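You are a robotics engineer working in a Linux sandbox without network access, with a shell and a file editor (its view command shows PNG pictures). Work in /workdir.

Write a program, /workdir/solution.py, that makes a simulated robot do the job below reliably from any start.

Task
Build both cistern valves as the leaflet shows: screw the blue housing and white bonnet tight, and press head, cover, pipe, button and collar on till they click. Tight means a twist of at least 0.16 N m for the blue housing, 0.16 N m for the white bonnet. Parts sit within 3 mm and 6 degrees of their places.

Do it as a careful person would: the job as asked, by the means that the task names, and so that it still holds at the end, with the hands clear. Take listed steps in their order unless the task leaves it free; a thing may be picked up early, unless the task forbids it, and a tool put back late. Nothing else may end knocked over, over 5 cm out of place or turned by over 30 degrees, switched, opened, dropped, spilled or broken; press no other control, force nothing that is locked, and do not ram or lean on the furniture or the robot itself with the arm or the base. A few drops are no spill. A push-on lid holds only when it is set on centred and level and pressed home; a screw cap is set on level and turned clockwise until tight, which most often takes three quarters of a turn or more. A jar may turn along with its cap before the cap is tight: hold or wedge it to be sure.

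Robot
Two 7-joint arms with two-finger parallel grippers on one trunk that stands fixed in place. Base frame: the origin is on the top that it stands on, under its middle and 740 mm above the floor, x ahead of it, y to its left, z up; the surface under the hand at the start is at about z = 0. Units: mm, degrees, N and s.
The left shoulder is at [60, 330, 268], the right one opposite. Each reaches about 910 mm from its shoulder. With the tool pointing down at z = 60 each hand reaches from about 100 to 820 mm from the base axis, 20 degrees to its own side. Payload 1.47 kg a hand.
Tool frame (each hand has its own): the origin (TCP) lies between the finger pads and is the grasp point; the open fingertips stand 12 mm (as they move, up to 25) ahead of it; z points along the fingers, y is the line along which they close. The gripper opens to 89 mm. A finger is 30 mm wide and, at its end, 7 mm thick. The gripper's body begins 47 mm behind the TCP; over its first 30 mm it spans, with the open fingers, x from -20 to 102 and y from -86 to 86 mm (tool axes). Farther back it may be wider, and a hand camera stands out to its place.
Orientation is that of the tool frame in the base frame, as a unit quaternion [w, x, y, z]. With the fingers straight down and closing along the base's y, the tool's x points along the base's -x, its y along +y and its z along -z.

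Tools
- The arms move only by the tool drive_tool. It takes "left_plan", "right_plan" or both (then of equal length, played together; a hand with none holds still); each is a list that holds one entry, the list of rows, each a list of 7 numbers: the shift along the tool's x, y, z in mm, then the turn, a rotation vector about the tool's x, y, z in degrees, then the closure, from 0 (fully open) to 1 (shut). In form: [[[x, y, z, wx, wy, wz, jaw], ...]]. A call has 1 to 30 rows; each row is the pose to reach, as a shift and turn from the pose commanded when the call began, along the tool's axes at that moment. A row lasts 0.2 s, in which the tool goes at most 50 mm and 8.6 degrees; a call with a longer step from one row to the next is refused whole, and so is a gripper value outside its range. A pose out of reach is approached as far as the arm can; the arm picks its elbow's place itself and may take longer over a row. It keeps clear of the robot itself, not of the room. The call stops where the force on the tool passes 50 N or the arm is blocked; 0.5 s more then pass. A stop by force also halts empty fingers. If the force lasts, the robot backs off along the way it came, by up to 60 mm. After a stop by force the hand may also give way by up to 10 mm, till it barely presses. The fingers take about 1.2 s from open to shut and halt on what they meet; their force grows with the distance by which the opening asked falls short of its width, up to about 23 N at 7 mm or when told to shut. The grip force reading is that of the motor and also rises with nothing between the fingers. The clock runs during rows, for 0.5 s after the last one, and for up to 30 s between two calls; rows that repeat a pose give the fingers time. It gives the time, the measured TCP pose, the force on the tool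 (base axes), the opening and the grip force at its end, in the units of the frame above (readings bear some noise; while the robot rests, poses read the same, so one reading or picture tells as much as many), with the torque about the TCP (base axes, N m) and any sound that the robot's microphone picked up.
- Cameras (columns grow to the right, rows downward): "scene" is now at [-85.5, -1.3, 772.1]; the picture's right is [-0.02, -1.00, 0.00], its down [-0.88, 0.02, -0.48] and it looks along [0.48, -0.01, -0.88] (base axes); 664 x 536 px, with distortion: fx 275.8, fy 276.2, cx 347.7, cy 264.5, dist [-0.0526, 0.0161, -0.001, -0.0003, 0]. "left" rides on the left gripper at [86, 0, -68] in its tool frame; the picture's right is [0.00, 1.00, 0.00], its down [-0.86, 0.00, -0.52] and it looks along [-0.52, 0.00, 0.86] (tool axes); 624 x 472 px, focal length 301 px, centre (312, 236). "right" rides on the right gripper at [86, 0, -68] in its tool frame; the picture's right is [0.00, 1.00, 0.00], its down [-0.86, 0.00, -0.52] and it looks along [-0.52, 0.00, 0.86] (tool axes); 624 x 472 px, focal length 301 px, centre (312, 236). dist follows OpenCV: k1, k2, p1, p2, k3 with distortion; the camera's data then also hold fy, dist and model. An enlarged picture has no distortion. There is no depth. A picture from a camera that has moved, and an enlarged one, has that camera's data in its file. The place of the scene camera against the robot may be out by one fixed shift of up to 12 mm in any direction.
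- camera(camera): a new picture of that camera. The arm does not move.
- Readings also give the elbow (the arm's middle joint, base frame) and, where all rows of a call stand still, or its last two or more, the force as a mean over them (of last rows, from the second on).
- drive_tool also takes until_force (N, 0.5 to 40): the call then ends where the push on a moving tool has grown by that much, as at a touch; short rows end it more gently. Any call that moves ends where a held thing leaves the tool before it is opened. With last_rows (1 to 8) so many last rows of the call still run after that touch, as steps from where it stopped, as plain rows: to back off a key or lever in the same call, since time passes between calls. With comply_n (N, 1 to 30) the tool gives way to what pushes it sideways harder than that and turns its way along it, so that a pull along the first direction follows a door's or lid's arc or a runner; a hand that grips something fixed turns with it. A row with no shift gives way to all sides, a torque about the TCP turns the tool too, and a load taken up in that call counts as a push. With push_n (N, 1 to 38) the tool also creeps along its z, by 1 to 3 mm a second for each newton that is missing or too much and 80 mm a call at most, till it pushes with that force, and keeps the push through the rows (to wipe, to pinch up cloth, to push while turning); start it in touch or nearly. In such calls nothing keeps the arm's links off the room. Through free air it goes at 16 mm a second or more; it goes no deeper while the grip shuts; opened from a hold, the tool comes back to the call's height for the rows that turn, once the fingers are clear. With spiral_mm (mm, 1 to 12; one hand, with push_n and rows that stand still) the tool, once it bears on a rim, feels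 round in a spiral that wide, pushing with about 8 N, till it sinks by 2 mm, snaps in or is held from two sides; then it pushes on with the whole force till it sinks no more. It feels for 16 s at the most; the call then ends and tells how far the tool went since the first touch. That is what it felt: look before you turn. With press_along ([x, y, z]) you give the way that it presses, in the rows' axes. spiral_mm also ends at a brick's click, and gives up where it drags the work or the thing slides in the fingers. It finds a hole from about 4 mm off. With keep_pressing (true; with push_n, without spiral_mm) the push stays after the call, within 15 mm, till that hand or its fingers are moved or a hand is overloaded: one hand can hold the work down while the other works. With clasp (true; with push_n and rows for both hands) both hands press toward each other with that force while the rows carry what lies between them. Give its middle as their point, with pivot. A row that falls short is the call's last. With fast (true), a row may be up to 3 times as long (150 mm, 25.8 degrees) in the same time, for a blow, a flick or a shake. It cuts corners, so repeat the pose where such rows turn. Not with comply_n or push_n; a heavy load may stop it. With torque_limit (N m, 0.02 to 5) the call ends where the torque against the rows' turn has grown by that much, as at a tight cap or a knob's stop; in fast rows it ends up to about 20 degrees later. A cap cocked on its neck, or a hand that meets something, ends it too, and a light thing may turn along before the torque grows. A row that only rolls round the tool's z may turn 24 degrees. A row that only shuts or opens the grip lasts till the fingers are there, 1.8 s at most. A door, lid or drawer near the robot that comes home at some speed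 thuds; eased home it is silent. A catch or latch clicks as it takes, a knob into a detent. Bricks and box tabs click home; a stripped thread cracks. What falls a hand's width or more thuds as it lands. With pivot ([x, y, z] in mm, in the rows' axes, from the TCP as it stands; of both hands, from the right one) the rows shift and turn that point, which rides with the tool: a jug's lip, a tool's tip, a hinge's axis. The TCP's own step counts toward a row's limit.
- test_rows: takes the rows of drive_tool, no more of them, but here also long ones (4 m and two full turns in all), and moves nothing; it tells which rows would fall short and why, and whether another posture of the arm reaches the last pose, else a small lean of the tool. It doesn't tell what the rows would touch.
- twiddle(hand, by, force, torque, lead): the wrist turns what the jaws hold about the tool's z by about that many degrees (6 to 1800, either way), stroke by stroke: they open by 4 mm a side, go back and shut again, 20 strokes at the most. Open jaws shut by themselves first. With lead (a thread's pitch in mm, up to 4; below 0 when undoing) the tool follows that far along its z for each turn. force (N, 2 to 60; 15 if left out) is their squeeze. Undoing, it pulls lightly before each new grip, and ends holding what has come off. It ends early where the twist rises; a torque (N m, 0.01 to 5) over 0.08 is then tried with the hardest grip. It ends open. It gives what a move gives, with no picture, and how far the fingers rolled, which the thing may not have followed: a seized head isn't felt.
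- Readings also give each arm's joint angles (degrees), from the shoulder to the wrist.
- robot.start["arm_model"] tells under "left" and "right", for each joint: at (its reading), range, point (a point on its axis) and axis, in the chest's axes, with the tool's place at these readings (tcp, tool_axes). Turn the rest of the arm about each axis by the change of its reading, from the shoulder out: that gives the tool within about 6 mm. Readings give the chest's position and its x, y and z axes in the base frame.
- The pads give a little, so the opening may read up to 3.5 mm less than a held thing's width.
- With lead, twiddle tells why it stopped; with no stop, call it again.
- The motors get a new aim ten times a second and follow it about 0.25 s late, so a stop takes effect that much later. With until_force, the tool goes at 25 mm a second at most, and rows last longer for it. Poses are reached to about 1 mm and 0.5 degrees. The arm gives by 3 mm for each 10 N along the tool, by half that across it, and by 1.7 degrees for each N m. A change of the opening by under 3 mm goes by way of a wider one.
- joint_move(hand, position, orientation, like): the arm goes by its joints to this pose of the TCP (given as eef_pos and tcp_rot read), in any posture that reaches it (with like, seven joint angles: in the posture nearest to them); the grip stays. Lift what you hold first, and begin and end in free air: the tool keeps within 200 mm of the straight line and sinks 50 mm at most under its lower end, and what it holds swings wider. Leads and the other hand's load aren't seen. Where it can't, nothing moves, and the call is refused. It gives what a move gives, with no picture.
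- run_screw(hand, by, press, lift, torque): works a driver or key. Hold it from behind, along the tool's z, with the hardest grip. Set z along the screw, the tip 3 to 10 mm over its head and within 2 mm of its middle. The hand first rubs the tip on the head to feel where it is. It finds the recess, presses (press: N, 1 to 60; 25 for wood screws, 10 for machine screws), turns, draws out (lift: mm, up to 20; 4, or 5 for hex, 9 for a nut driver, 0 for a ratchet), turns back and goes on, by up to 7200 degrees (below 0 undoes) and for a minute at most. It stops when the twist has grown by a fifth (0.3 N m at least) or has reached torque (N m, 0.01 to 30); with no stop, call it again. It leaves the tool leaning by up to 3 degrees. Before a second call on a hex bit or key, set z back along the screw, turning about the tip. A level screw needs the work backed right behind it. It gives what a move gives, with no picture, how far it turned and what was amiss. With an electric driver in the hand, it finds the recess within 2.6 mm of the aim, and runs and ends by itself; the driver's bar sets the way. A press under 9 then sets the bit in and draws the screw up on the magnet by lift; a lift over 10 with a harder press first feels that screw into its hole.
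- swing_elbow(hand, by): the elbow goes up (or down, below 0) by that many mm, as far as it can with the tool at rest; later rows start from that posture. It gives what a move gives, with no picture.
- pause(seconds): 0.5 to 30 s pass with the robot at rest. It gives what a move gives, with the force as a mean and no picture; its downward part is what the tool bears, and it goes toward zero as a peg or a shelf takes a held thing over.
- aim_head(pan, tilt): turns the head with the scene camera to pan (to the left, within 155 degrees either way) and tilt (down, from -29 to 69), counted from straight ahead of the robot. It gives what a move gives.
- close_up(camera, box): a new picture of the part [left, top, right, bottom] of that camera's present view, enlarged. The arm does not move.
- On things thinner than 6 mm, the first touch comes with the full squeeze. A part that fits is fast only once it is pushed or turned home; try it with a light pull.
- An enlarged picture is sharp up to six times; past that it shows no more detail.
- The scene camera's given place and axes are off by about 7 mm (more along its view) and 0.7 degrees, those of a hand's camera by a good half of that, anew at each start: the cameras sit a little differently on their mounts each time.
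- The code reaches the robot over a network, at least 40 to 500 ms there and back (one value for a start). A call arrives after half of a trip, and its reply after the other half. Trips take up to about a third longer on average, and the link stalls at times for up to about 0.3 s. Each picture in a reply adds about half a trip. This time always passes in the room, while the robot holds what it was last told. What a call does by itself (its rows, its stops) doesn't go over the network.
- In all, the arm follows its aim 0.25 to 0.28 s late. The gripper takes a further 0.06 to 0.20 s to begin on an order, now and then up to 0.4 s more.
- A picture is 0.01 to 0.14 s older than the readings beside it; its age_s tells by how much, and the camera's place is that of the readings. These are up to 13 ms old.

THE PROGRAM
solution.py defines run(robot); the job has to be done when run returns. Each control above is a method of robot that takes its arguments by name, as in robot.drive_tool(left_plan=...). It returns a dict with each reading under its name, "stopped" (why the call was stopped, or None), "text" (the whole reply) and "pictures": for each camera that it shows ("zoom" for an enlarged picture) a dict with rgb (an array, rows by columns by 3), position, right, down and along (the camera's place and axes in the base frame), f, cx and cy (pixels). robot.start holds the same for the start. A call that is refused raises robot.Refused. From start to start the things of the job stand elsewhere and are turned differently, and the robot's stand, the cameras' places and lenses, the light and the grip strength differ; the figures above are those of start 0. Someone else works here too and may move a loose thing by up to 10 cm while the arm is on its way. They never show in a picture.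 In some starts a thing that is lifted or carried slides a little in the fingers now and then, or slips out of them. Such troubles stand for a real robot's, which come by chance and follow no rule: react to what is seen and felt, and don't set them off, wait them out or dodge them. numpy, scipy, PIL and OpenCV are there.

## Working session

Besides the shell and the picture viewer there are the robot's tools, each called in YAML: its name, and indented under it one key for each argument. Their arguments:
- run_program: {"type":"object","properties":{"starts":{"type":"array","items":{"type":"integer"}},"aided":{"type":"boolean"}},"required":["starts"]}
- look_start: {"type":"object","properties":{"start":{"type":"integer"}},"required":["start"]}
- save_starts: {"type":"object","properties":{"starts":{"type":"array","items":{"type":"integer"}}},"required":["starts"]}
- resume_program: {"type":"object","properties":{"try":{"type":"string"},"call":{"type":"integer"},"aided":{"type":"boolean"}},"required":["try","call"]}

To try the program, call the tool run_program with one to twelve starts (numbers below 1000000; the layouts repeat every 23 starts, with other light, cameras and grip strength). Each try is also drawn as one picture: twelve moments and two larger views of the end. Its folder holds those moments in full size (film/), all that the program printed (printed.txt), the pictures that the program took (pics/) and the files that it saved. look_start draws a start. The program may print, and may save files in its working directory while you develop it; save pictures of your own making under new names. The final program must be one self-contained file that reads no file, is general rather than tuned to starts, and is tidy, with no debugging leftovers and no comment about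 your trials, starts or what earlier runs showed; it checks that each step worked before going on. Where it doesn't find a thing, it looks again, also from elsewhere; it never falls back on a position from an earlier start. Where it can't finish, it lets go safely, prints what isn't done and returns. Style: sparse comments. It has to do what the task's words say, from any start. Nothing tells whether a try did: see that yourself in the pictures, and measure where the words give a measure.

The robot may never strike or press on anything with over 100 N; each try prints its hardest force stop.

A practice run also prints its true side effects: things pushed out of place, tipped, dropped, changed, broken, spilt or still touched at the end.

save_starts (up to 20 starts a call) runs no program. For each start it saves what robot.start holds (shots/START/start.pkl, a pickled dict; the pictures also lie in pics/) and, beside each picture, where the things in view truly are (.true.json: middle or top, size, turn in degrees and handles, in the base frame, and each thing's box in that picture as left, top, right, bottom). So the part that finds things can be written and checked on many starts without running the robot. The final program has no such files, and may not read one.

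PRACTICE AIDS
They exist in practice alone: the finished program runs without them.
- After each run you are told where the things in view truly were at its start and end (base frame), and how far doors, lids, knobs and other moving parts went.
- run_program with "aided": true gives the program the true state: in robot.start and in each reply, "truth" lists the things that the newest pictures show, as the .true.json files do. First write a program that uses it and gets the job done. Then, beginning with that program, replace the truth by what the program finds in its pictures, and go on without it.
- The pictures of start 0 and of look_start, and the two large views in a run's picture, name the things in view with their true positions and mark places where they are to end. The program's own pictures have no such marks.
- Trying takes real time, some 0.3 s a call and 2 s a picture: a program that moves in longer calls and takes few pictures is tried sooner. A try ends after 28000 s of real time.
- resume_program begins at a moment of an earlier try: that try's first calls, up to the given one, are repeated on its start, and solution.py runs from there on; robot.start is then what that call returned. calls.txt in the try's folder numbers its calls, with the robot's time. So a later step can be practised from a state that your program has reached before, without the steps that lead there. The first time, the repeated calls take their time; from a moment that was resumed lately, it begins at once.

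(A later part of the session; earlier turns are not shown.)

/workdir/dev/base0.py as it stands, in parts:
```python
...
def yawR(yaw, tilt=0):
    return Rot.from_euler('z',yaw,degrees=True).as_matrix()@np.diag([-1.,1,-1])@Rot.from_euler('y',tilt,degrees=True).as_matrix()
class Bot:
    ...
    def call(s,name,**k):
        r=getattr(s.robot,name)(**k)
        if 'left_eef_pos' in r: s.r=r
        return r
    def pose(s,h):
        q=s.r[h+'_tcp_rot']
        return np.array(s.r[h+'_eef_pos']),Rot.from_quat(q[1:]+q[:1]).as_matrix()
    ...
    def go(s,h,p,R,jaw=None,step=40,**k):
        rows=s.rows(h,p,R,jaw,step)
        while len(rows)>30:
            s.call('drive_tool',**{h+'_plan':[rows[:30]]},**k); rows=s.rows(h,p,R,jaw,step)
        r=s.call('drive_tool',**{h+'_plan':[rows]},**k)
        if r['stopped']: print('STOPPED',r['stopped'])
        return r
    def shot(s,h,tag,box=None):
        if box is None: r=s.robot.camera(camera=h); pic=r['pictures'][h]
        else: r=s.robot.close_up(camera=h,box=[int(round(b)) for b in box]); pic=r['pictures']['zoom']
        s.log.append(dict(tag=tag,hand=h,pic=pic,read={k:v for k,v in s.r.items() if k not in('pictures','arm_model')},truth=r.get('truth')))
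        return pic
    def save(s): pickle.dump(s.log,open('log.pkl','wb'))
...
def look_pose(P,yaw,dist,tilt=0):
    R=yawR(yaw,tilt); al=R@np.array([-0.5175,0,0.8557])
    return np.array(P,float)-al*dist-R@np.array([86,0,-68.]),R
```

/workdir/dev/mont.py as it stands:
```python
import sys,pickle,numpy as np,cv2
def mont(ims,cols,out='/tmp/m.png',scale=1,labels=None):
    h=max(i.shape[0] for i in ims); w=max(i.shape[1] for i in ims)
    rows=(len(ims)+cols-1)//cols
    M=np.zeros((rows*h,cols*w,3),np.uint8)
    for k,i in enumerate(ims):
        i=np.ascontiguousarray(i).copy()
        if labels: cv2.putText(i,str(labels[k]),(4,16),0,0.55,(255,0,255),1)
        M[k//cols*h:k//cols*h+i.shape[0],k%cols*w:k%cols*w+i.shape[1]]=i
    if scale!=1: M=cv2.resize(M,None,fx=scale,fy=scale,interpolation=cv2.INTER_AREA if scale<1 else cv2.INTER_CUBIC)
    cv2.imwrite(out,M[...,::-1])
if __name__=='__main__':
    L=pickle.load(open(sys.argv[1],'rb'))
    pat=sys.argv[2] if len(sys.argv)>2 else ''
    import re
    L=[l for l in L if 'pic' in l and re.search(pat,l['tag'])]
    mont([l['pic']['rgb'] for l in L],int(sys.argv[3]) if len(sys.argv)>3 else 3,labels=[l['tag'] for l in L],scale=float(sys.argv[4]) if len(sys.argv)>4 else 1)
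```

View /tmp/m1.png

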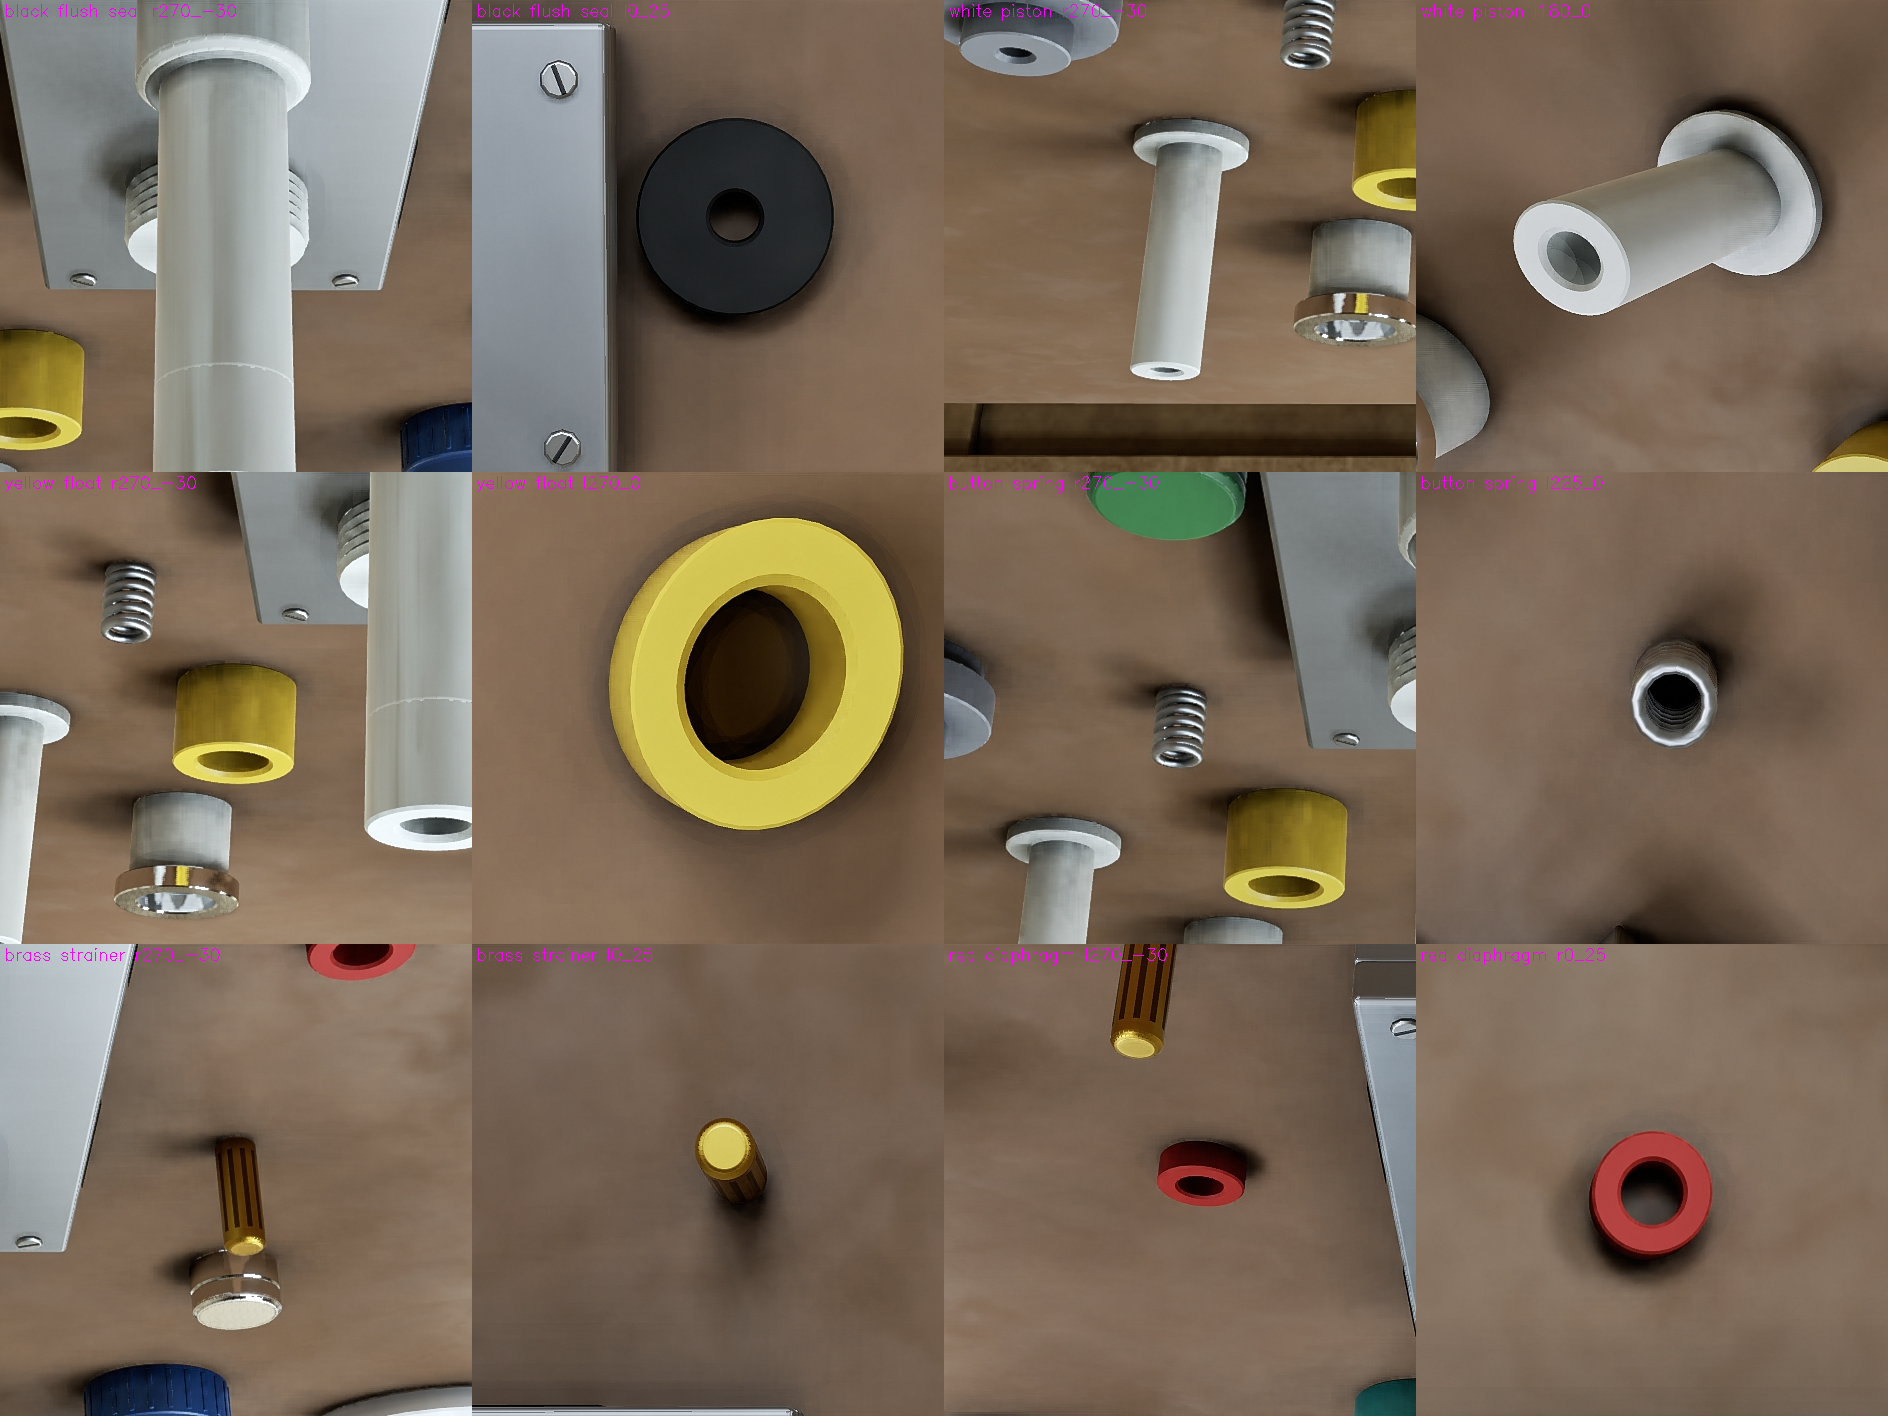

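View /tmp/m2.png

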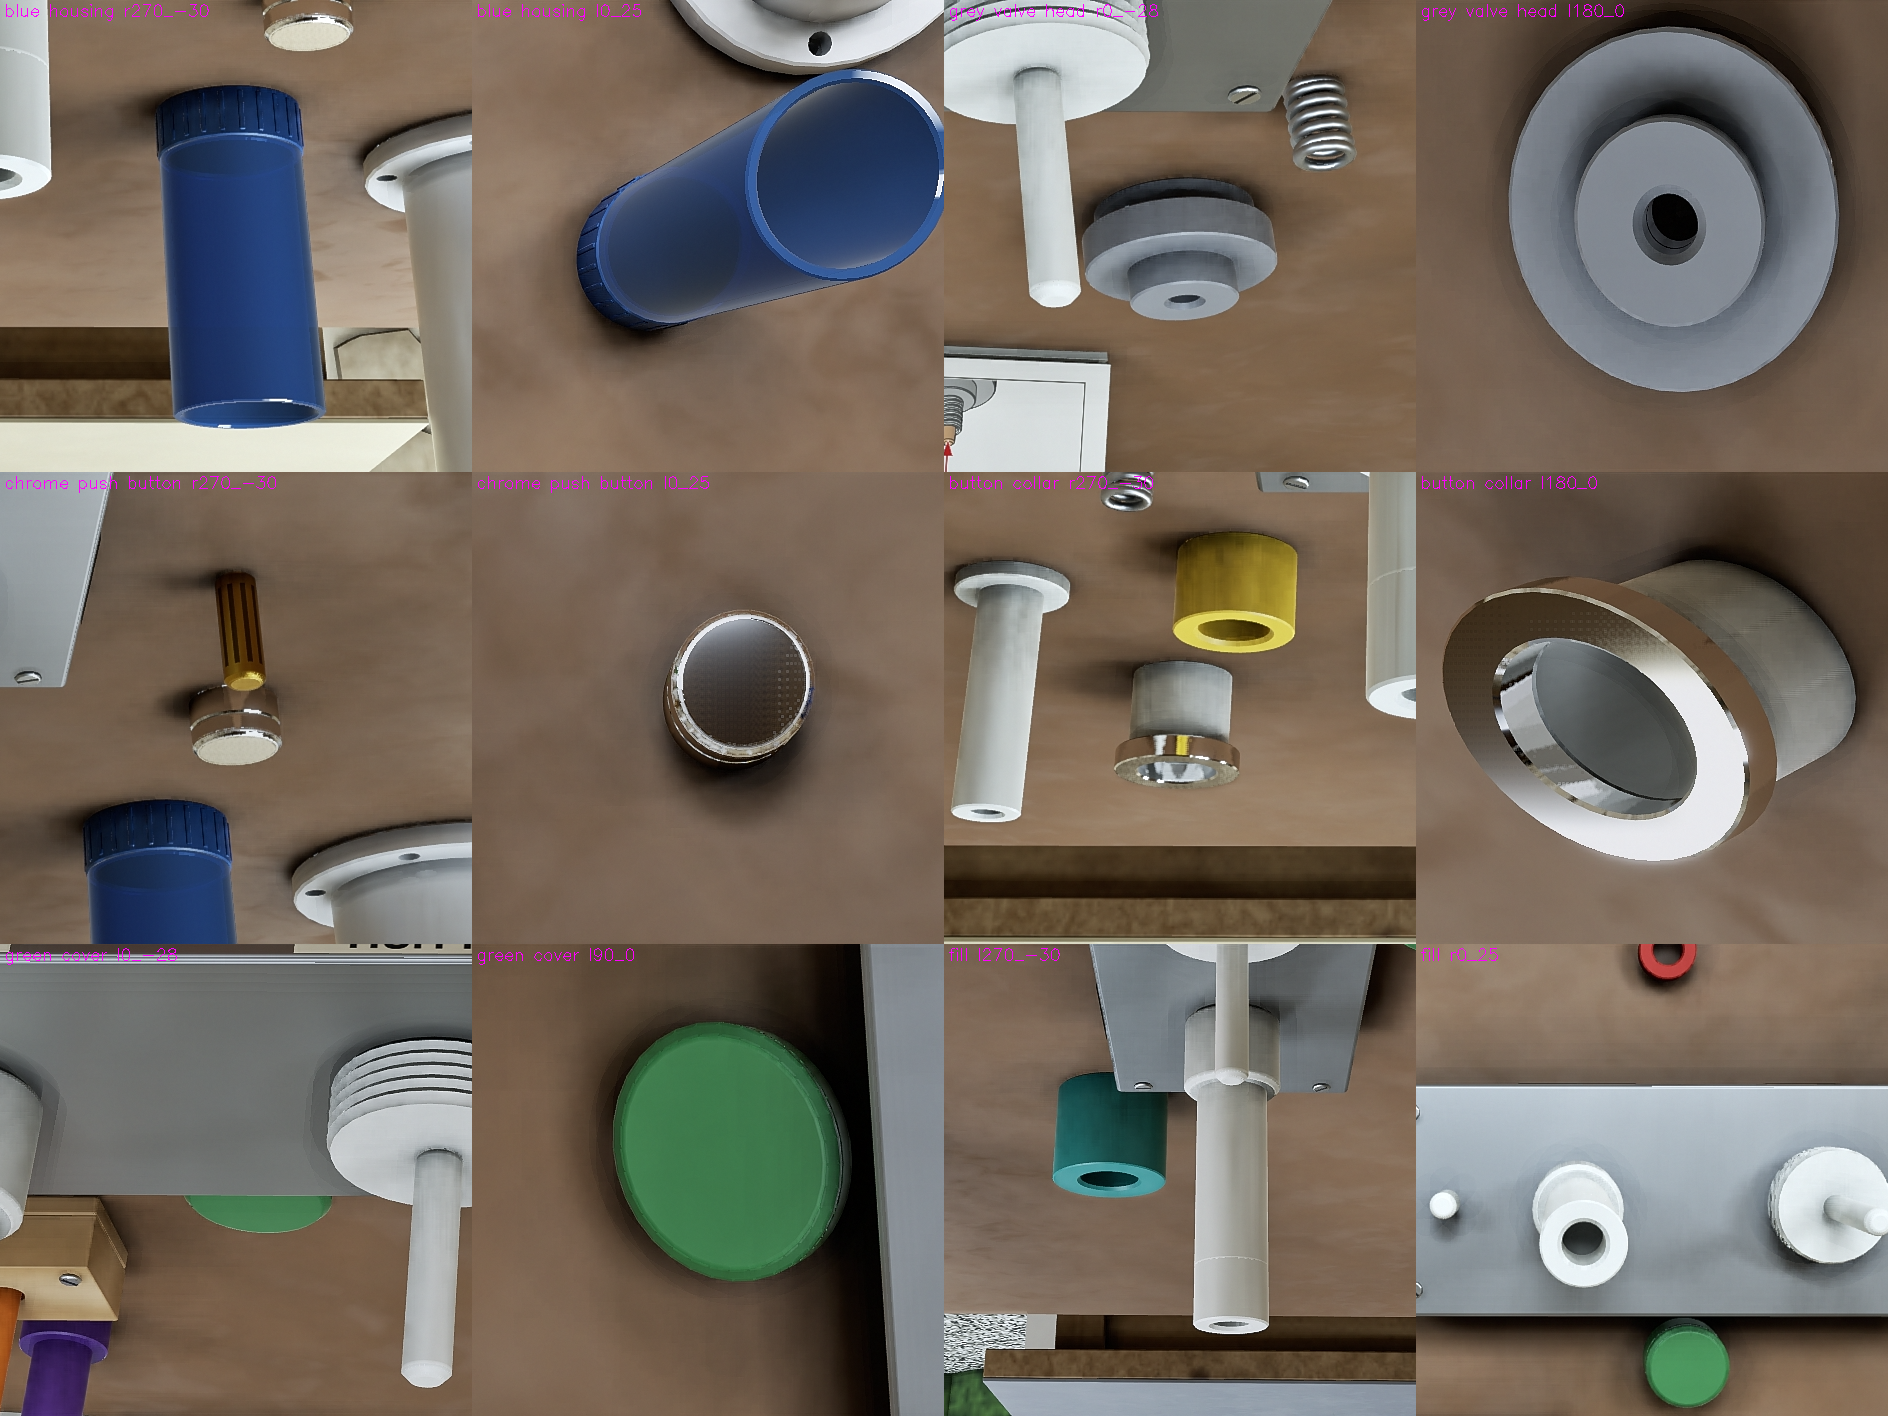

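View /tmp/m3.png

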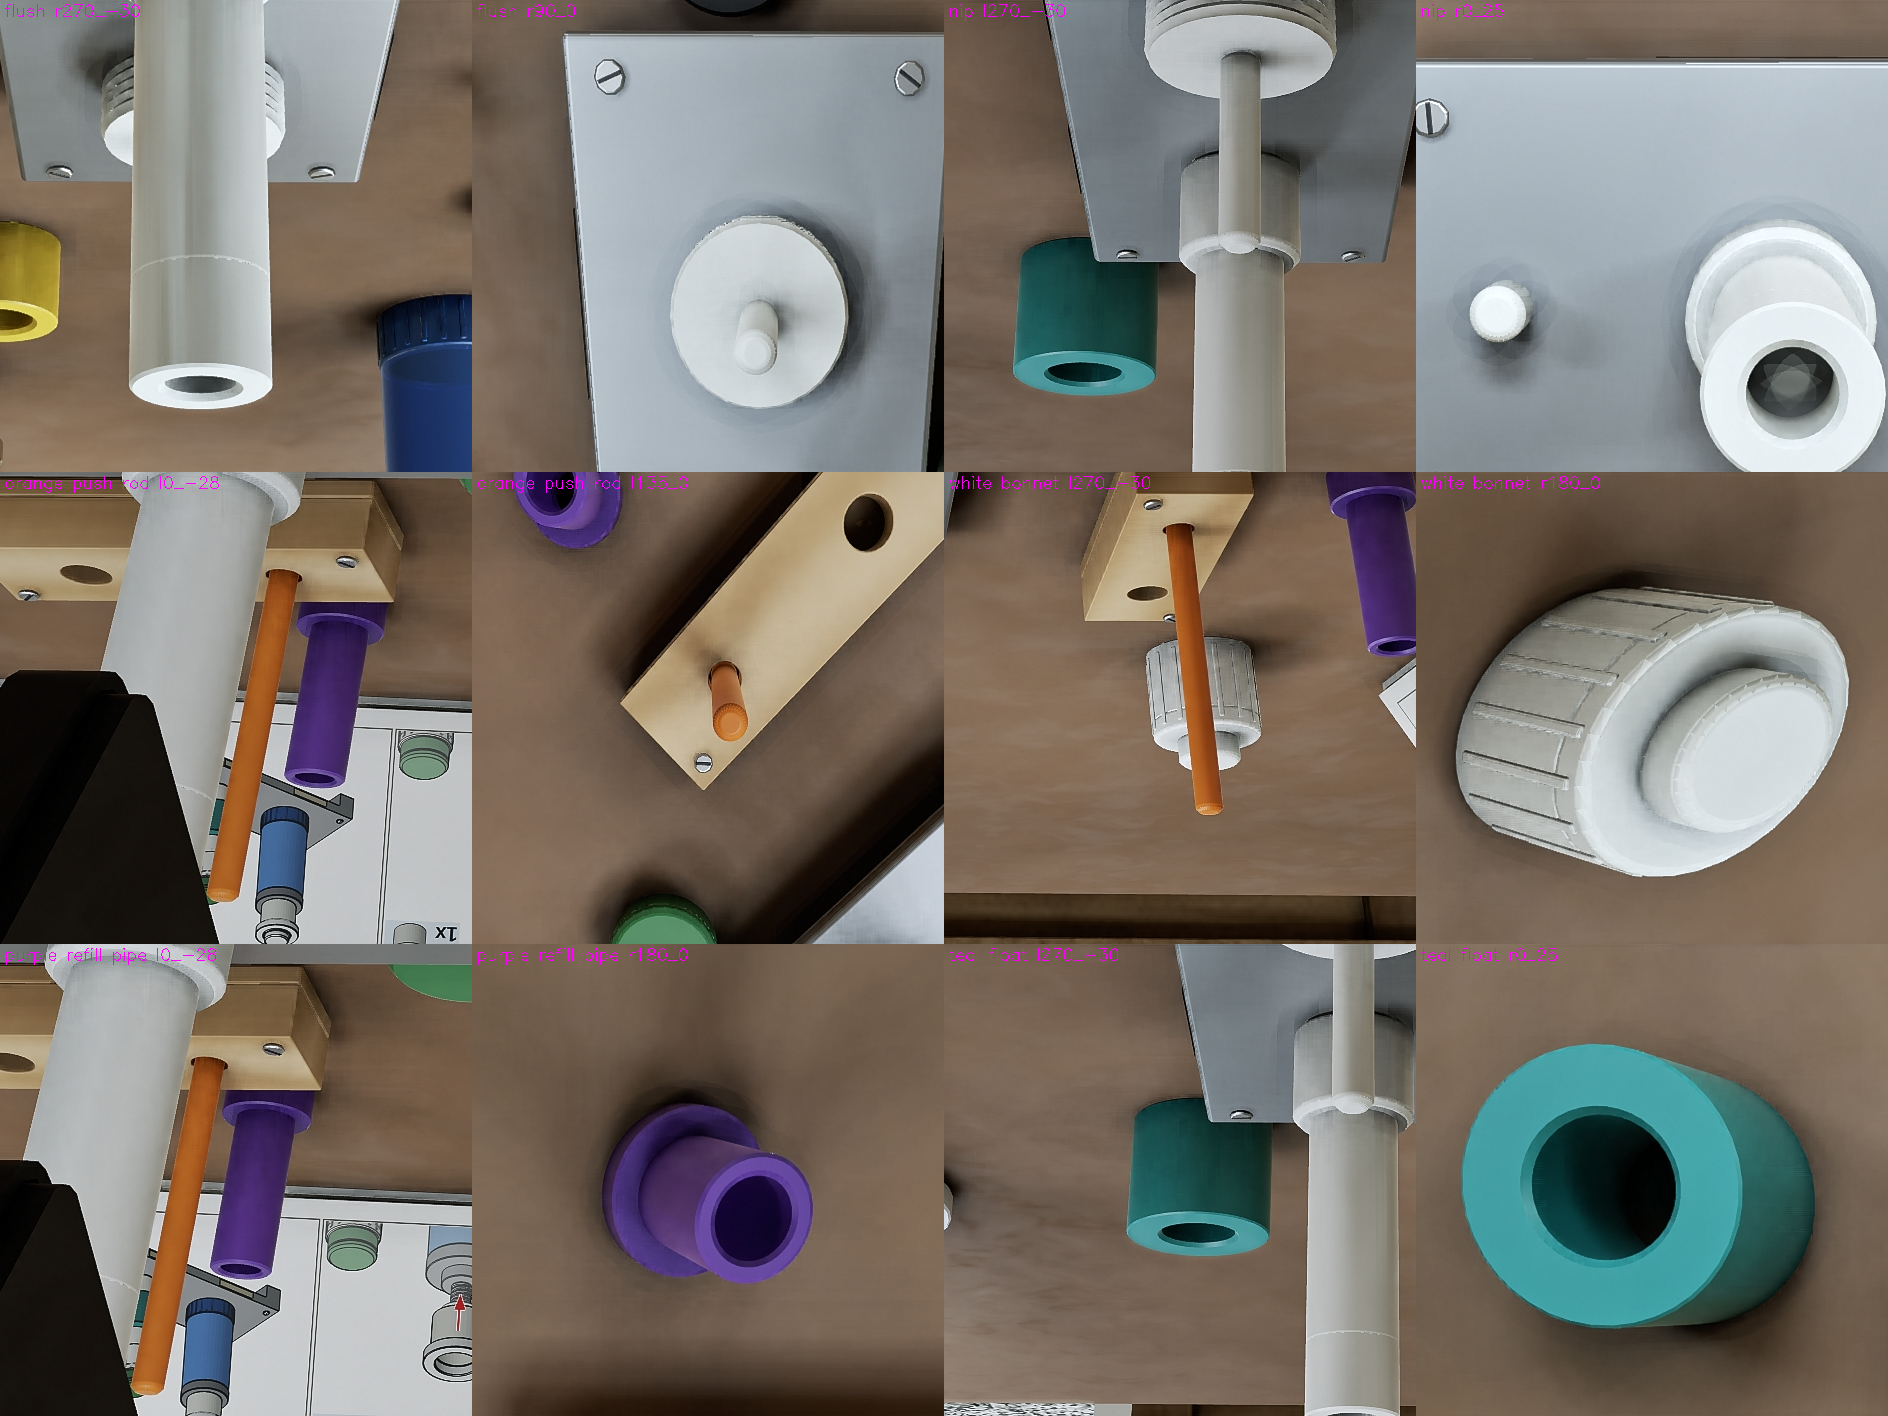

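```bash
cd /workdir/dev; cat > geo.py <<'E'
import numpy as np, cv2, pickle
from scipy.spatial.transform import Rotation as Rot
from scipy.ndimage import map_coordinates
Z=np.array([0,0,1.])
class View:
    def __init__(s,pic,fix=np.zeros(7)):
        s.pic=pic; s.rgb=pic['rgb']; s.set(fix); s._g=None
    def set(s,fix):
        pic=s.pic
        R=np.array([pic['right'],pic['down'],pic['along']]); u,_,vt=np.linalg.svd(R); R=u@vt
        s.o=pic['position']+fix[:3]@R
        s.R=Rot.from_rotvec(fix[3:6],degrees=True).as_matrix()@R
        s.f=pic['f']*(1+fix[6]/100); s.c=np.array([pic['cx'],pic['cy']])-0.5
    def proj(s,P):
        q=(P-s.o)@s.R.T
        return s.c+s.f*q[...,:2]/q[...,2:]
    def scale(s,P): return s.f/((P-s.o)@s.R[2])
    def grad(s):
        if s._g is None:
            a=cv2.GaussianBlur(np.sqrt(s.rgb.astype(np.float32)+8),(0,0),0.9)
            s._g=(cv2.Sobel(a,-1,1,0)/8,cv2.Sobel(a,-1,0,1)/8)
        return s._g
def hidden(P,o,cyls,eps=0.4):
    h=np.zeros(len(P),bool); d=o-P
    for (x,y,r,z0,z1) in cyls:
        q=P[:,:2]-[x,y]; 
        t0=np.maximum((z0+eps-P[:,2])/d[:,2],0); t1=(z1-eps-P[:,2])/d[:,2]
        t=np.clip(-(q*d[:,:2]).sum(1)/(d[:,:2]**2).sum(1),t0,t1)
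        h|=(t1>t0)&(np.linalg.norm(q+t[:,None]*d[:,:2],axis=1)<r-eps)
    return h
E
cat > ba.py <<'E'
from geo import *
from scipy.optimize import least_squares
import sys
sys.path.insert(0,'.')
from mont import mont
L=pickle.load(open('../runs/005_start0/log.pkl','rb'))
# stacks: z0, [(r,ztop)...], bore
M={'black flush seal':(0,[(21.5,9)],6),'white piston':(0,[(21,6),(11.5,87)],5.5),'yellow float':(0,[(21.5,30)],12.5),'teal float':(0,[(27,45)],14),
'red diaphragm':(0,[(12.5,9)],6.5),'brass strainer':(0,[(6,34)],0),'blue housing':(0,[(28.5,20),(27,118)],24.5),'grey valve head':(0,[(23.5,10),(28.5,20),(15,30)],5),
'chrome push button':(0,[(15,18)],0),'button collar':(0,[(21,34),(26,42)],16.5),'white bonnet':(0,[(21,36),(12,46)],0),'green cover':(0,[(19,18)],0),
'purple refill pipe':(0,[(13.5,12),(9,60)],6),'button spring':(0,[(8,22)],0),'orange push rod':(25,[(4,112)],0)}
XY={t['name']:t['centre'][:2] for l in L if l['truth'] for t in l['truth']}
def feats(name,m,xy,o,others):
    z0,st,bore=m; F=[]
    az=np.arctan2(*(o[:2]-xy)[::-1]); D=np.linalg.norm(o[:2]-xy)
    zs=[z0]+[z for r,z in st]
    for i,(r,z) in enumerate(st):
        n=int(np.clip(r*3,20,60))
        for a in np.arange(n)*2*np.pi/n:
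            F.append((i,i+1,1,a,0)); 
            if i==0 and z0==0 or i>0 and r>st[i-1][0]: F.append((i,i+1,0,a,0))
        if D>r:
          for sg in(-1,1):
            k=max(2,int((z-zs[i])/2.5))
            for u in (np.arange(k)+.5)/k: F.append((i,i+1,u,az+sg*np.arccos(r/D),1))
    if bore:
        for a in np.arange(30)*2*np.pi/30: F.append((len(st),len(st),1,a,0))
    F=np.array(F); P,T=pts(F,vec(m,xy))
    cy=[(*xy,r,zs[i],z) for i,(r,z) in enumerate(st)]+others
    return F[~hidden(P,o,cy)]
def vec(m,xy): return np.array([*xy,*[r for r,z in m[1]],m[2],m[0],*[z for r,z in m[1]]],float)
def unvec(v):
    n=(len(v)-4)//2
    return (v[3+n],list(zip(v[2:2+n],v[4+n:])),v[2+n]),v[:2]
def pts(F,v):
    n=(len(v)-4)//2; r=v[2:3+n][F[:,0].astype(int)]; zs=v[3+n:]; k=F[:,1].astype(int)
    z=zs[k-1]*(1-F[:,2])+zs[k]*F[:,2]; c,s=np.cos(F[:,3]),np.sin(F[:,3])
    P=np.stack([v[0]+r*c,v[1]+r*s,z],1)
    T=np.where(F[:,4:5]>0,Z,np.stack([-s,c,0*c],1))
    return P,T
def normals(V,P,T):
    u=V.proj(P); t=V.proj(P+0.1*T)-u; t/=np.linalg.norm(t,axis=1,keepdims=True)+1e-9
    return u,np.stack([-t[:,1],t[:,0]],1)
def strength(V,u,n):
    gx,gy=V.grad(); u=u.astype(np.float32)
    a=cv2.remap(gx,u[...,0],u[...,1],cv2.INTER_LINEAR); b=cv2.remap(gy,u[...,0],u[...,1],cv2.INTER_LINEAR)
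    n=n[:,None,None,:]
    return np.linalg.norm(a*n[...,0]+b*n[...,1],axis=-1)-np.linalg.norm(a*n[...,1]-b*n[...,0],axis=-1)
def coarse(V,u,n,rad):
    g=np.arange(-rad,rad+1,1.5); S=np.stack(np.meshgrid(g,g),-1).reshape(-1,2)
    sc=np.tanh(strength(V,u[::2,None]+S,n[::2])/0.4).mean(0); k=sc.argmax()
    return S[k],sc[k]
def search(V,u,n,rad):
    g=np.arange(-rad,rad+.01,.25); s=strength(V,u[:,None]+g[:,None]*n[:,None],n)
    k=(s*np.exp(-.5*(g/rad)**2)).argmax(1); i=np.arange(len(u)); ok=(k>0)&(k<len(g)-1)&(s[i,k]>0.12)
    return u+g[k][:,None]*n,ok
if __name__=='__main__':
    names=list(M); V={n:vec(M[n],XY[n]) for n in names}; cam={'left':np.zeros(7),'right':np.zeros(7)}
    obs=[(l,View(l['pic']),l['tag'].rsplit(' ',1)[0]) for l in L if l['tag'].rsplit(' ',1)[0] in M]
    for it in range(5):
        data=[]
        for l,v,n in obs:
            v.set(cam[l['hand']]); m,xy=unvec(V[n])
            F=feats(n,m,xy,v.o,[]); P,T=pts(F,V[n]); u,nn=normals(v,P,T); sc=v.scale(P).mean()
            sh,q=coarse(v,u,nn,int(sc*(8 if it==0 else 2)))
            l['q']=q;l['sh']=sh/sc
            if q<0.35: continue
            w,ok=search(v,u+sh,nn,sc*(1.5 if it<3 else .8))
            data.append((l,v,n,F[ok],w[ok],nn[ok],sc))
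        def unpack(x):
            c={'left':x[:7],'right':x[7:14]}; k=14; W={}
            for n in names: W[n]=x[k:k+len(V[n])]; k+=len(V[n])
            return c,W
        x0=np.concatenate([cam['left'],cam['right']]+[V[n] for n in names])
        xi=np.concatenate([np.zeros(14)]+[vec(M[n],XY[n]) for n in names])
        wt=np.concatenate([np.full(14,.01)]+[np.r_[.01,.01,np.full((len(V[n])-4)//2+1,.1 if it else 30),30,np.full((len(V[n])-4)//2,.1 if it else 30)] for n in names])
        # gauss-newton with block jacobians
        x=x0.copy(); off=dict(zip(names,14+np.r_[0,np.cumsum([len(V[n]) for n in names])]))
        for gn in range(6):
            H=np.diag(wt**2); g=wt**2*(x-xi); allr=[]
            for l,v,n,F,w,nn,sc in data:
                idx=np.r_[np.arange(7)+(7 if l['hand']=='right' else 0),off[n]+np.arange(len(V[n]))]
                def f(y):
                    v.set(y[:7]); return ((v.proj(pts(F,y[7:])[0])-w)*nn).sum(1)/sc
                y=x[idx]; r=f(y); J=np.stack([(f(y+1e-3*e)-r)/1e-3 for e in np.eye(len(y))],1)
                ww=1/(1+(r/(3 if it==0 and gn<3 else .3))**2); H[np.ix_(idx,idx)]+=J.T@(J*ww[:,None]); g[idx]+=J.T@(r*ww); allr.append(r)
            x-=np.linalg.solve(H,g)
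        cam,V=unpack(x); r=np.concatenate(allr)
        print(it,len(data),len(obs),'med',np.median(abs(r)),{k:c.round(3) for k,c in cam.items()})
    for n in names: print(n,XY[n],V[n].round(2))
    import collections
    S=collections.defaultdict(list)
    for l,v,n in obs:
        if l['q']>.4: S[l['tag'].split()[-1]].append(l['sh'])
    for k,s in S.items(): print(k,len(s),np.median(s,0).round(2))
    pickle.dump((cam,V),open('ba.pkl','wb'))
E
time python3 ba.py
```

```text
0 204 212 med 0.2755449198836267 {'left': array([-1.711,  3.408,  1.864, -0.073,  0.545,  0.063,  0.033]), 'right': array([ 0.09 , -1.578,  1.395, -0.34 , -0.014,  0.11 ,  0.142])}
1 207 212 med 0.17478569777040426 {'left': array([-1.583,  3.188,  2.892, -0.086,  0.562,  0.067, -0.087]), 'right': array([ 0.126, -1.842,  2.499, -0.344, -0.012,  0.121, -0.018])}
2 208 212 med 0.17415877320425194 {'left': array([-1.568,  3.109,  2.866, -0.078,  0.565,  0.072, -0.077]), 'right': array([ 0.129, -1.854,  2.52 , -0.345, -0.012,  0.121, -0.022])}
3 208 212 med 0.150997713352934 {'left': array([-1.562,  3.098,  2.846, -0.077,  0.565,  0.072, -0.074]), 'right': array([ 0.175, -1.814,  2.631, -0.352, -0.006,  0.123, -0.051])}
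4 208 212 med 0.14827510068004734 {'left': array([-1.617,  3.1  ,  2.83 , -0.076,  0.559,  0.071, -0.069]), 'right': array([ 0.138, -1.769,  2.547, -0.357, -0.011,  0.123, -0.032])}
black flush seal [287.0, 101.0] [285.94 101.29  21.16   6.03  -0.     8.69]
white piston [448.0, 224.0] [448.14 223.9   21.    12.01   5.41  -0.     5.43  86.27]
yellow float [362.0, 196.0] [361.89 196.53  21.47  12.7   -0.    29.29]
teal float [237.0, -253.0] [ 236.15 -252.59   26.88   13.78   -0.     44.42]
red diaphragm [186.0, -55.0] [185.71 -54.68  12.58   6.53  -0.     8.49]
brass strainer [195.0, 62.0] [194.87  61.81   5.9    0.     0.    32.73]
blue housing [190.0, 275.0] [189.64 275.22  28.56  27.83  24.49   0.    19.45 117.31]
grey valve head [470.0, 79.0] [469.55  78.73  24.14  28.44  15.94   4.6    0.     8.78  19.57  29.35]
chrome push button [180.0, 152.0] [179.89 152.32  14.59   0.    -0.    16.31]
button collar [397.0, 336.0] [396.65 336.27  20.99  25.88  16.49   0.    33.34  41.23]
white bonnet [464.0, -300.0] [ 463.44 -299.73   21.13   12.06    0.     -0.     35.35   44.82]
green cover [371.0, -44.0] [370.91 -44.18  18.92   0.    -0.    16.48]
purple refill pipe [484.0, -124.0] [ 483.66 -124.14   13.49    8.94    5.82   -0.     11.68   59.59]
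button spring [388.0, 100.0] [387.72 100.17   7.71   0.     0.    21.11]
orange push rod [420.0, -122.0] [ 419.52 -121.63    3.92    0.     25.    111.3 ]
l0_0 10 [-0.16  0.11]
l0_-28 12 [0.13 0.14]
l0_25 10 [0. 0.]
l45_0 12 [ 0.13 -0.27]
l90_0 11 [ 0.1  -0.08]
l90_-28 9 [0.17 0.  ]
l135_0 11 [ 0.13 -0.12]
l180_0 13 [-0.12 -0.12]
l225_0 12 [-0.12 -0.04]
l270_0 11 [0.  0.1]
l270_-30 13 [0.09 0.2 ]
r0_0 10 [-0.12 -0.11]
r0_-28 11 [ 0.13 -0.09]
r0_25 9 [-0.31  0.  ]
r90_0 7 [0. 0.]
r90_-28 6 [ 0.08 -0.15]
r180_0 12 [-0.1   0.05]
r270_0 13 [0.13 0.  ]
r270_-30 13 [0. 0.]
real	0m24.923s
user	0m22.060s
sys	0m3.230s
```

```bash
cd /workdir/dev; cat > fx.py <<'E'
from ba import *
cam,Vp=pickle.load(open('ba.pkl','rb'))
L4=[l for l in pickle.load(open('../runs/004_start0/log.pkl','rb')) if l['tag'].startswith('fixz')]
D={l['tag']:View(l['pic'],cam['left']) for l in L4}
def tri(obs):
    A=np.zeros((3,3));b=np.zeros(3)
    for t,u,v in obs:
        V=D[t]; d=np.array([(u-V.c[0])/V.f,(v-V.c[1])/V.f,1])@V.R; d/=np.linalg.norm(d); Pm=np.eye(3)-np.outer(d,d); A+=Pm; b+=Pm@V.o
    return np.linalg.solve(A,b).round(1)
a,b,c,d,e='fixz0_0','fixz0_20','fixz0_-25','fixz-45_0','fixz-90_0'
print('fill top',tri([(a,200,333),(b,800-624,291),(c,1445-1248,380),(d,247,884-472),(e,965-624,896-472)]))
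print('pin top',tri([(a,417,272),(b,1055-624,260),(c,1672-1248,284),(d,418,675-472),(e,968-624,629-472)]))
print('nip top',tri([(a,136,222),(b,741-624,237),(c,1363-1248,199),(d,204,800-472)]))
print('screw',tri([(a,106,155),(b,716-624,165),(c,1318-1248,132),(d,142,767-472),(e,898-624,834-472)]))
print('screw',tri([(a,503,155),(b,1137-624,164),(c,1784-1248,134),(d,436,486-472)]))
print('screw',tri([(a,484,264),(b,1128-624,298),(c,1745-1248,222),(d,532,594-472)]))
print('screw',tri([(a,127,264),(b,726-624,298),(c,1360-1248,221),(e,1015-624,835-472)]))
print('corner',tri([(a,88,137),(b,701-624,144),(c,1292-1248,112),(d,121,762-472),(e,882-624,843-472)]))
print('corner',tri([(a,497,277),(b,1143-624,315),(d,558,594-472)]))
print('boss',tri([(a,406,224),(b,1039-624,236),(c,1663-1248,199),(d,405,627-472),(e,965-624,588-472)]))
print('rack',tri([(d,385,805-472),(e,1127-624,726-472)]),tri([(d,310,926-472),(e,1163-624,870-472),(a,97,374)]),tri([(d,318,897-472),(e,1140-624,841-472),(a,132,356)]),tri([(d,422,847-472),(a,247,373),(e,1192-624,741-472)]))
E
python3 fx.py
```

```text
fill top [294.7 -94.5 143.8]
pin top [294.7  10.1  94.7]
nip top [ 294.7 -149.5   43.4]
screw [ 256.6 -164.2   31.7]
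screw [256.8  65.1  31.2]
screw [333.   65.3  30.2]
screw [ 333.  -164.6   31.1]
corner [ 245.6 -172.9   29.8]
corner [342.9  74.5  30.3]
boss [294.7  10.4  43.9]
rack [401.2 -94.    6.4] [ 443.6 -210.1   16.2] [ 420.3 -178.    21.6] [436.9 -94.4  21.3]
```

```bash
cd /workdir/dev; cat > fx2.py <<'E'
from ba import *
cam,Vp=pickle.load(open('ba.pkl','rb'))
L4=[l for l in pickle.load(open('../runs/004_start0/log.pkl','rb')) if l['tag'].startswith('fixz')]
obs=[View(l['pic'],cam[l['hand']]) for l in L4+[l for l in L if l['tag'].split()[0] in('fill','flush','nip','fix')]]
W={'fill':vec((30,[(17,60),(13,144)],7),[294.7,-94.5]),'flush':vec((30,[(23,44),(4.5,95)],0),[294.7,10.3]),'nip':vec((30,[(5,44)],0),[294.7,-149.5])}
for n in W:
  for it in range(3):
    data=[]
    for v in obs:
        m,xy=unvec(W[n]); F=feats(n,m,xy,v.o,[]); P,T=pts(F,W[n]); u,nn=normals(v,P,T); sc=v.scale(P).mean()
        w,ok=search(v,u,nn,sc*(1.5 if it<1 else .8)); 
        if ok.sum()>10: data.append((v,F[ok],w[ok],nn[ok],sc))
    f=lambda y: np.concatenate([((v.proj(pts(F,y)[0])-w)*nn).sum(1)/sc for v,F,w,nn,sc in data]+[(y-W[n])*.1])
    W[n]=least_squares(f,W[n],loss='cauchy',f_scale=.3).x
  print(n,W[n].round(2),np.median(abs(f(W[n]))))
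x=np.array([245.5,343.5,-174,74.5,30])
def pl(x):
    t=np.linspace(.03,.97,30)[:,None]; C=np.array([[x[0],x[2],x[4]],[x[1],x[2],x[4]],[x[1],x[3],x[4]],[x[0],x[3],x[4]]]); D=np.roll(C,-1,0)-C
    return np.concatenate([C[i]+t*D[i] for i in range(4)]),np.repeat(D/np.linalg.norm(D,axis=1,keepdims=True),30,0)
for it in range(3):
    data=[]
    for v in obs:
        P,T=pl(x); u,nn=normals(v,P,T); sc=v.scale(P).mean(); w,ok=search(v,u,nn,sc*1.5); data.append((v,ok,w[ok],nn[ok],sc))
    f=lambda y: np.concatenate([((v.proj(pl(y)[0][ok])-w)*nn).sum(1)/sc for v,ok,w,nn,sc in data])
    x=least_squares(f,x,loss='cauchy',f_scale=.3).x
print(x,np.median(abs(f(x))))
ims=[]
for v in obs[:6]:
    im=cv2.resize(v.rgb,None,fx=2,fy=2)
    for n in W:
        m,xy=unvec(W[n]); F=feats(n,m,xy,v.o,[]); 
        for u in v.proj(pts(F,W[n])[0]): cv2.circle(im,tuple(((u+.5)*2).astype(int)),1,(255,0,0),-1)
    for u in v.proj(pl(x)[0]): cv2.circle(im,tuple(((u+.5)*2).astype(int)),1,(255,0,0),-1)
    ims.append(im)
mont([ims[2],ims[3]],2,scale=.8)
E
python3 fx2.py
```

```text
fill [294.69 -94.63  17.91  12.99   6.44  71.85  58.21 144.41] 0.1288012766584554
flush [ 2.9473e+02  1.0230e+01  2.3000e+01  4.9100e+00 -1.5000e-01  2.9990e+01
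  4.6240e+01  9.4480e+01] 0.1320257085028702
nip [ 294.67 -149.69    5.45    0.     29.45   44.66] 0.11667075625869822
[ 245.46110423  344.57156815 -174.16384136   74.60416463   29.11811572] 0.18959192847426704
```

View /tmp/m.png

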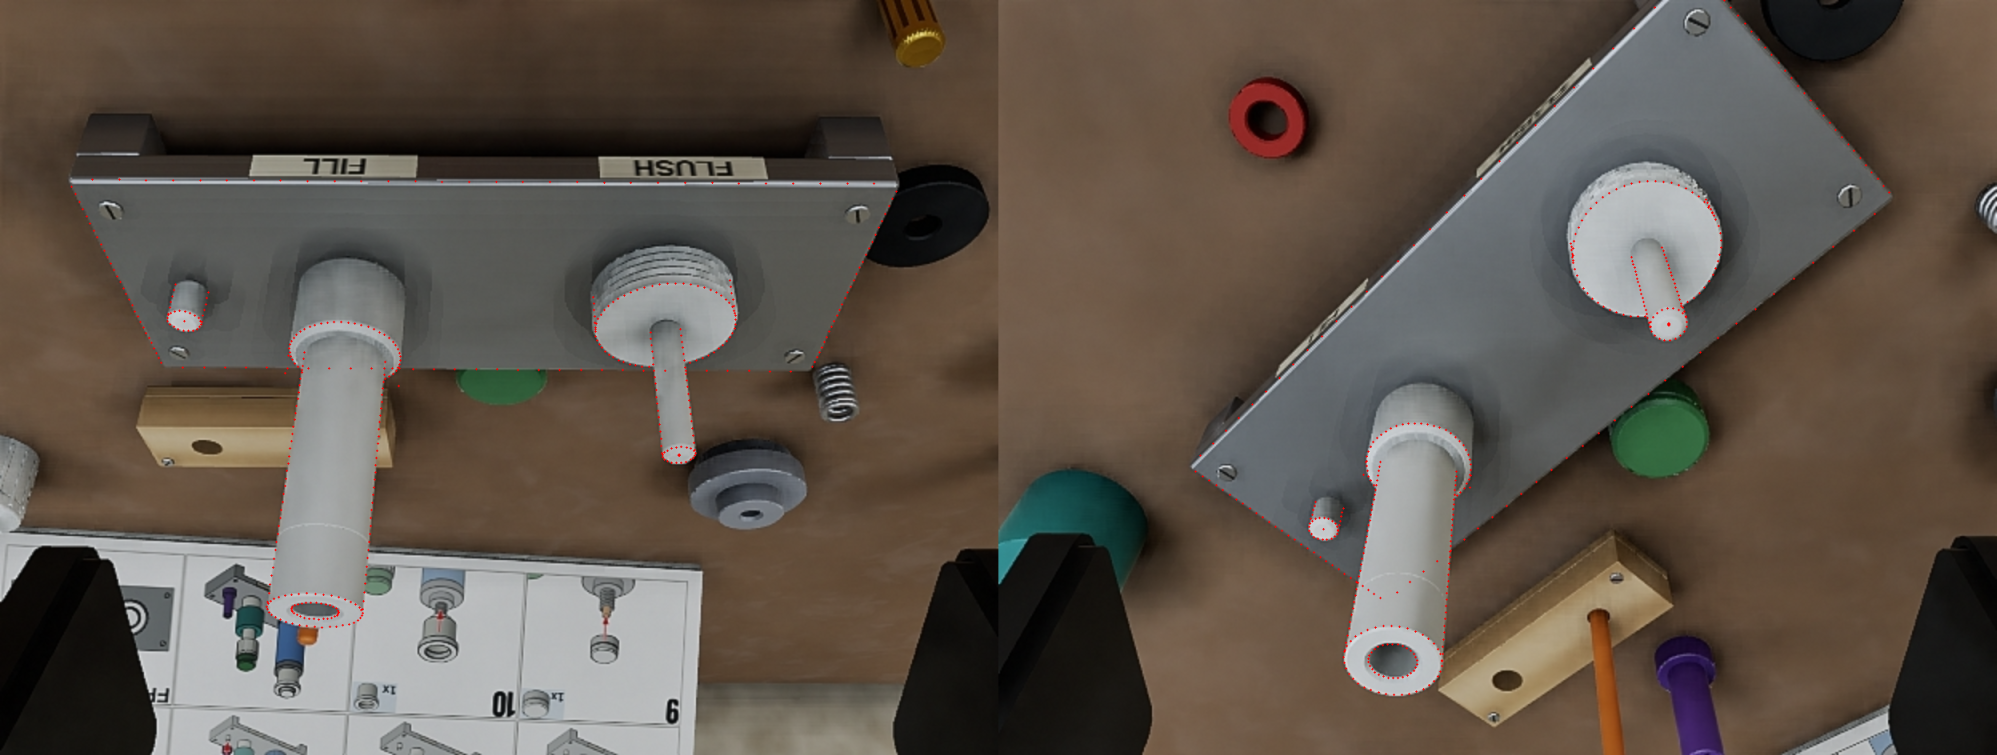

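```bash
cd /workdir/dev; cat > e3.py <<'E'
def run(robot):
    b=Bot(robot); t0=time.time()
    G=np.array([400,-150,300.])
    b.go('right',G,yawR(0))
    p,R=look_pose(G+[0,0,50],0,330,0)
    R=Rot.from_euler('z',-90,degrees=True).as_matrix()
    # left camera looking level along -y
    R=yawR(0)
    R=Rot.from_euler('x',-90,degrees=True).as_matrix()@yawR(0)
    p=np.array([470,170,340.])
    b.go('left',p,R); print(b.pose('left'))
    for yaw in (0,-90):
      for jaw in (0,0.3,0.55,0.8,1):
        b.go('right',G,yawR(yaw)); 
        b.go('right',G,yawR(yaw),jaw=jaw); r=b.call('pause',seconds=1)
        print(jaw,r['right_gripper_width'],r['right_grip_force'],r['time_s'])
        pic=b.shot('left',f'full {yaw} {jaw}')
        u,v=proj(pic,G+[0,0,50])
        b.shot('left',f'z {yaw} {jaw}',[u-156,v-118,u+156,v+118])
        if yaw==0: b.shot('right',f'own {jaw}')
    b.save()
E
cat base0.py e3.py > ../solution.py
```

```text
(no output)
```

run_program:
  starts: [0]
  aided: true

```text
start 0: the program crashed; ended at 8 s after 7 calls; force stops 0; side effects: none; picture: runs/006_start0/film.png
truly, at the start (base frame, mm): black flush seal middle [287.0, 101.0, 5.0], turned -165.0 degrees; white piston middle [448.0, 224.0, 44.0], turned 44.0 degrees; yellow float middle [362.0, 196.0, 15.0], turned 129.0 degrees; orange push rod middle [420.0, -122.0, 59.0], turned -90.0 degrees; button spring middle [388.0, 100.0, 11.0], turned 39.0 degrees; teal float middle [237.0, -253.0, 23.0], turned -106.0 degrees; brass strainer middle [195.0, 62.0, 17.0], turned -61.0 degrees; red diaphragm middle [186.0, -55.0, 5.0], turned 80.0 degrees; blue housing middle [190.0, 275.0, 59.0], turned 133.0 degrees; grey valve head middle [470.0, 79.0, 15.0],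 turned -44.0 degrees; chrome push button middle [180.0, 152.0, 9.0], turned 107.0 degrees; button collar middle [397.0, 336.0, 21.0], turned 152.0 degrees; white bonnet middle [464.0, -300.0, 23.0], turned 153.0 degrees; green cover middle [371.0, -44.0, 9.0], turned 176.0 degrees; purple refill pipe middle [484.0, -124.0, 30.0], turned 32.0 degrees; leaflet middle [668.0, -140.0, 133.0], turned -97.0 degrees
truly, at the end (base frame, mm): black flush seal middle [287.0, 101.0, 5.0], turned -165.0 degrees; white piston middle [448.0, 224.0, 44.0], turned 44.0 degrees; yellow float middle [362.0, 196.0, 15.0], turned 129.0 degrees; orange push rod middle [420.0, -122.0, 59.0], turned -90.0 degrees; button spring middle [388.0, 100.0, 11.0], turned 39.0 degrees; teal float middle [237.0, -253.0, 23.0], turned -106.0 degrees; brass strainer middle [195.0, 62.0, 17.0], turned -61.0 degrees; red diaphragm middle [186.0, -55.0, 5.0], turned 80.0 degrees; blue housing middle [190.0, 275.0, 59.0], turned 133.0 degrees; grey valve head middle [470.0, 79.0, 15.0], turned -44.0 degrees; chrome push button middle [180.0, 152.0, 9.0], turned 107.0 degrees; button collar middle [397.0, 336.0, 21.0], turned 152.0 degrees; white bonnet middle [464.0, -300.0, 23.0], turned 153.0 degrees; green cover middle [371.0, -44.0, 9.0], turned 176.0 degrees; purple refill pipe middle [484.0, -124.0, 30.0], turned 32.0 degrees; leaflet middle [668.0, -140.0, 133.0], turned -97.0 degrees
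(array([470.9, 170.1, 339.7]), array([[-0.999998  , -0.00141642, -0.00141242],
       [ 0.00141642, -0.00282785, -0.999995  ],
       [ 0.00141242, -0.999995  ,  0.00282985]]))
0 88.5 0.0 7.4
Traceback (most recent call last):
  File "solution.py", line 58, in run
    b.shot('left',f'z {yaw} {jaw}',[u-156,v-118,u+156,v+118])
    ~~~~~~^^^^^^^^^^^^^^^^^^^^^^^^^^^^^^^^^^^^^^^^^^^^^^^^^^^
  File "solution.py", line 30, in shot
    else: r=s.robot.close_up(camera=h,box=[int(round(b)) for b in box]); pic=r['pictures']['zoom']
            ~~~~~~~~~~~~~~~~^^^^^^^^^^^^^^^^^^^^^^^^^^^^^^^^^^^^^^^^^^^
Refused: -47 is not a number from 0 to 472
```

```bash
cd /workdir; python3 dev/mont.py runs/006_start0/log.pkl '^z 0 0$|^z -90 (0|0.55|1)$|own (0.55|1)' 3
```

```text
Traceback (most recent call last):
  File "/workdir/dev/mont.py", line 13, in <module>
    L=pickle.load(open(sys.argv[1],'rb'))
                  ~~~~^^^^^^^^^^^^^^^^^^
FileNotFoundError: [Errno 2] No such file or directory: 'runs/006_start0/log.pkl'
```

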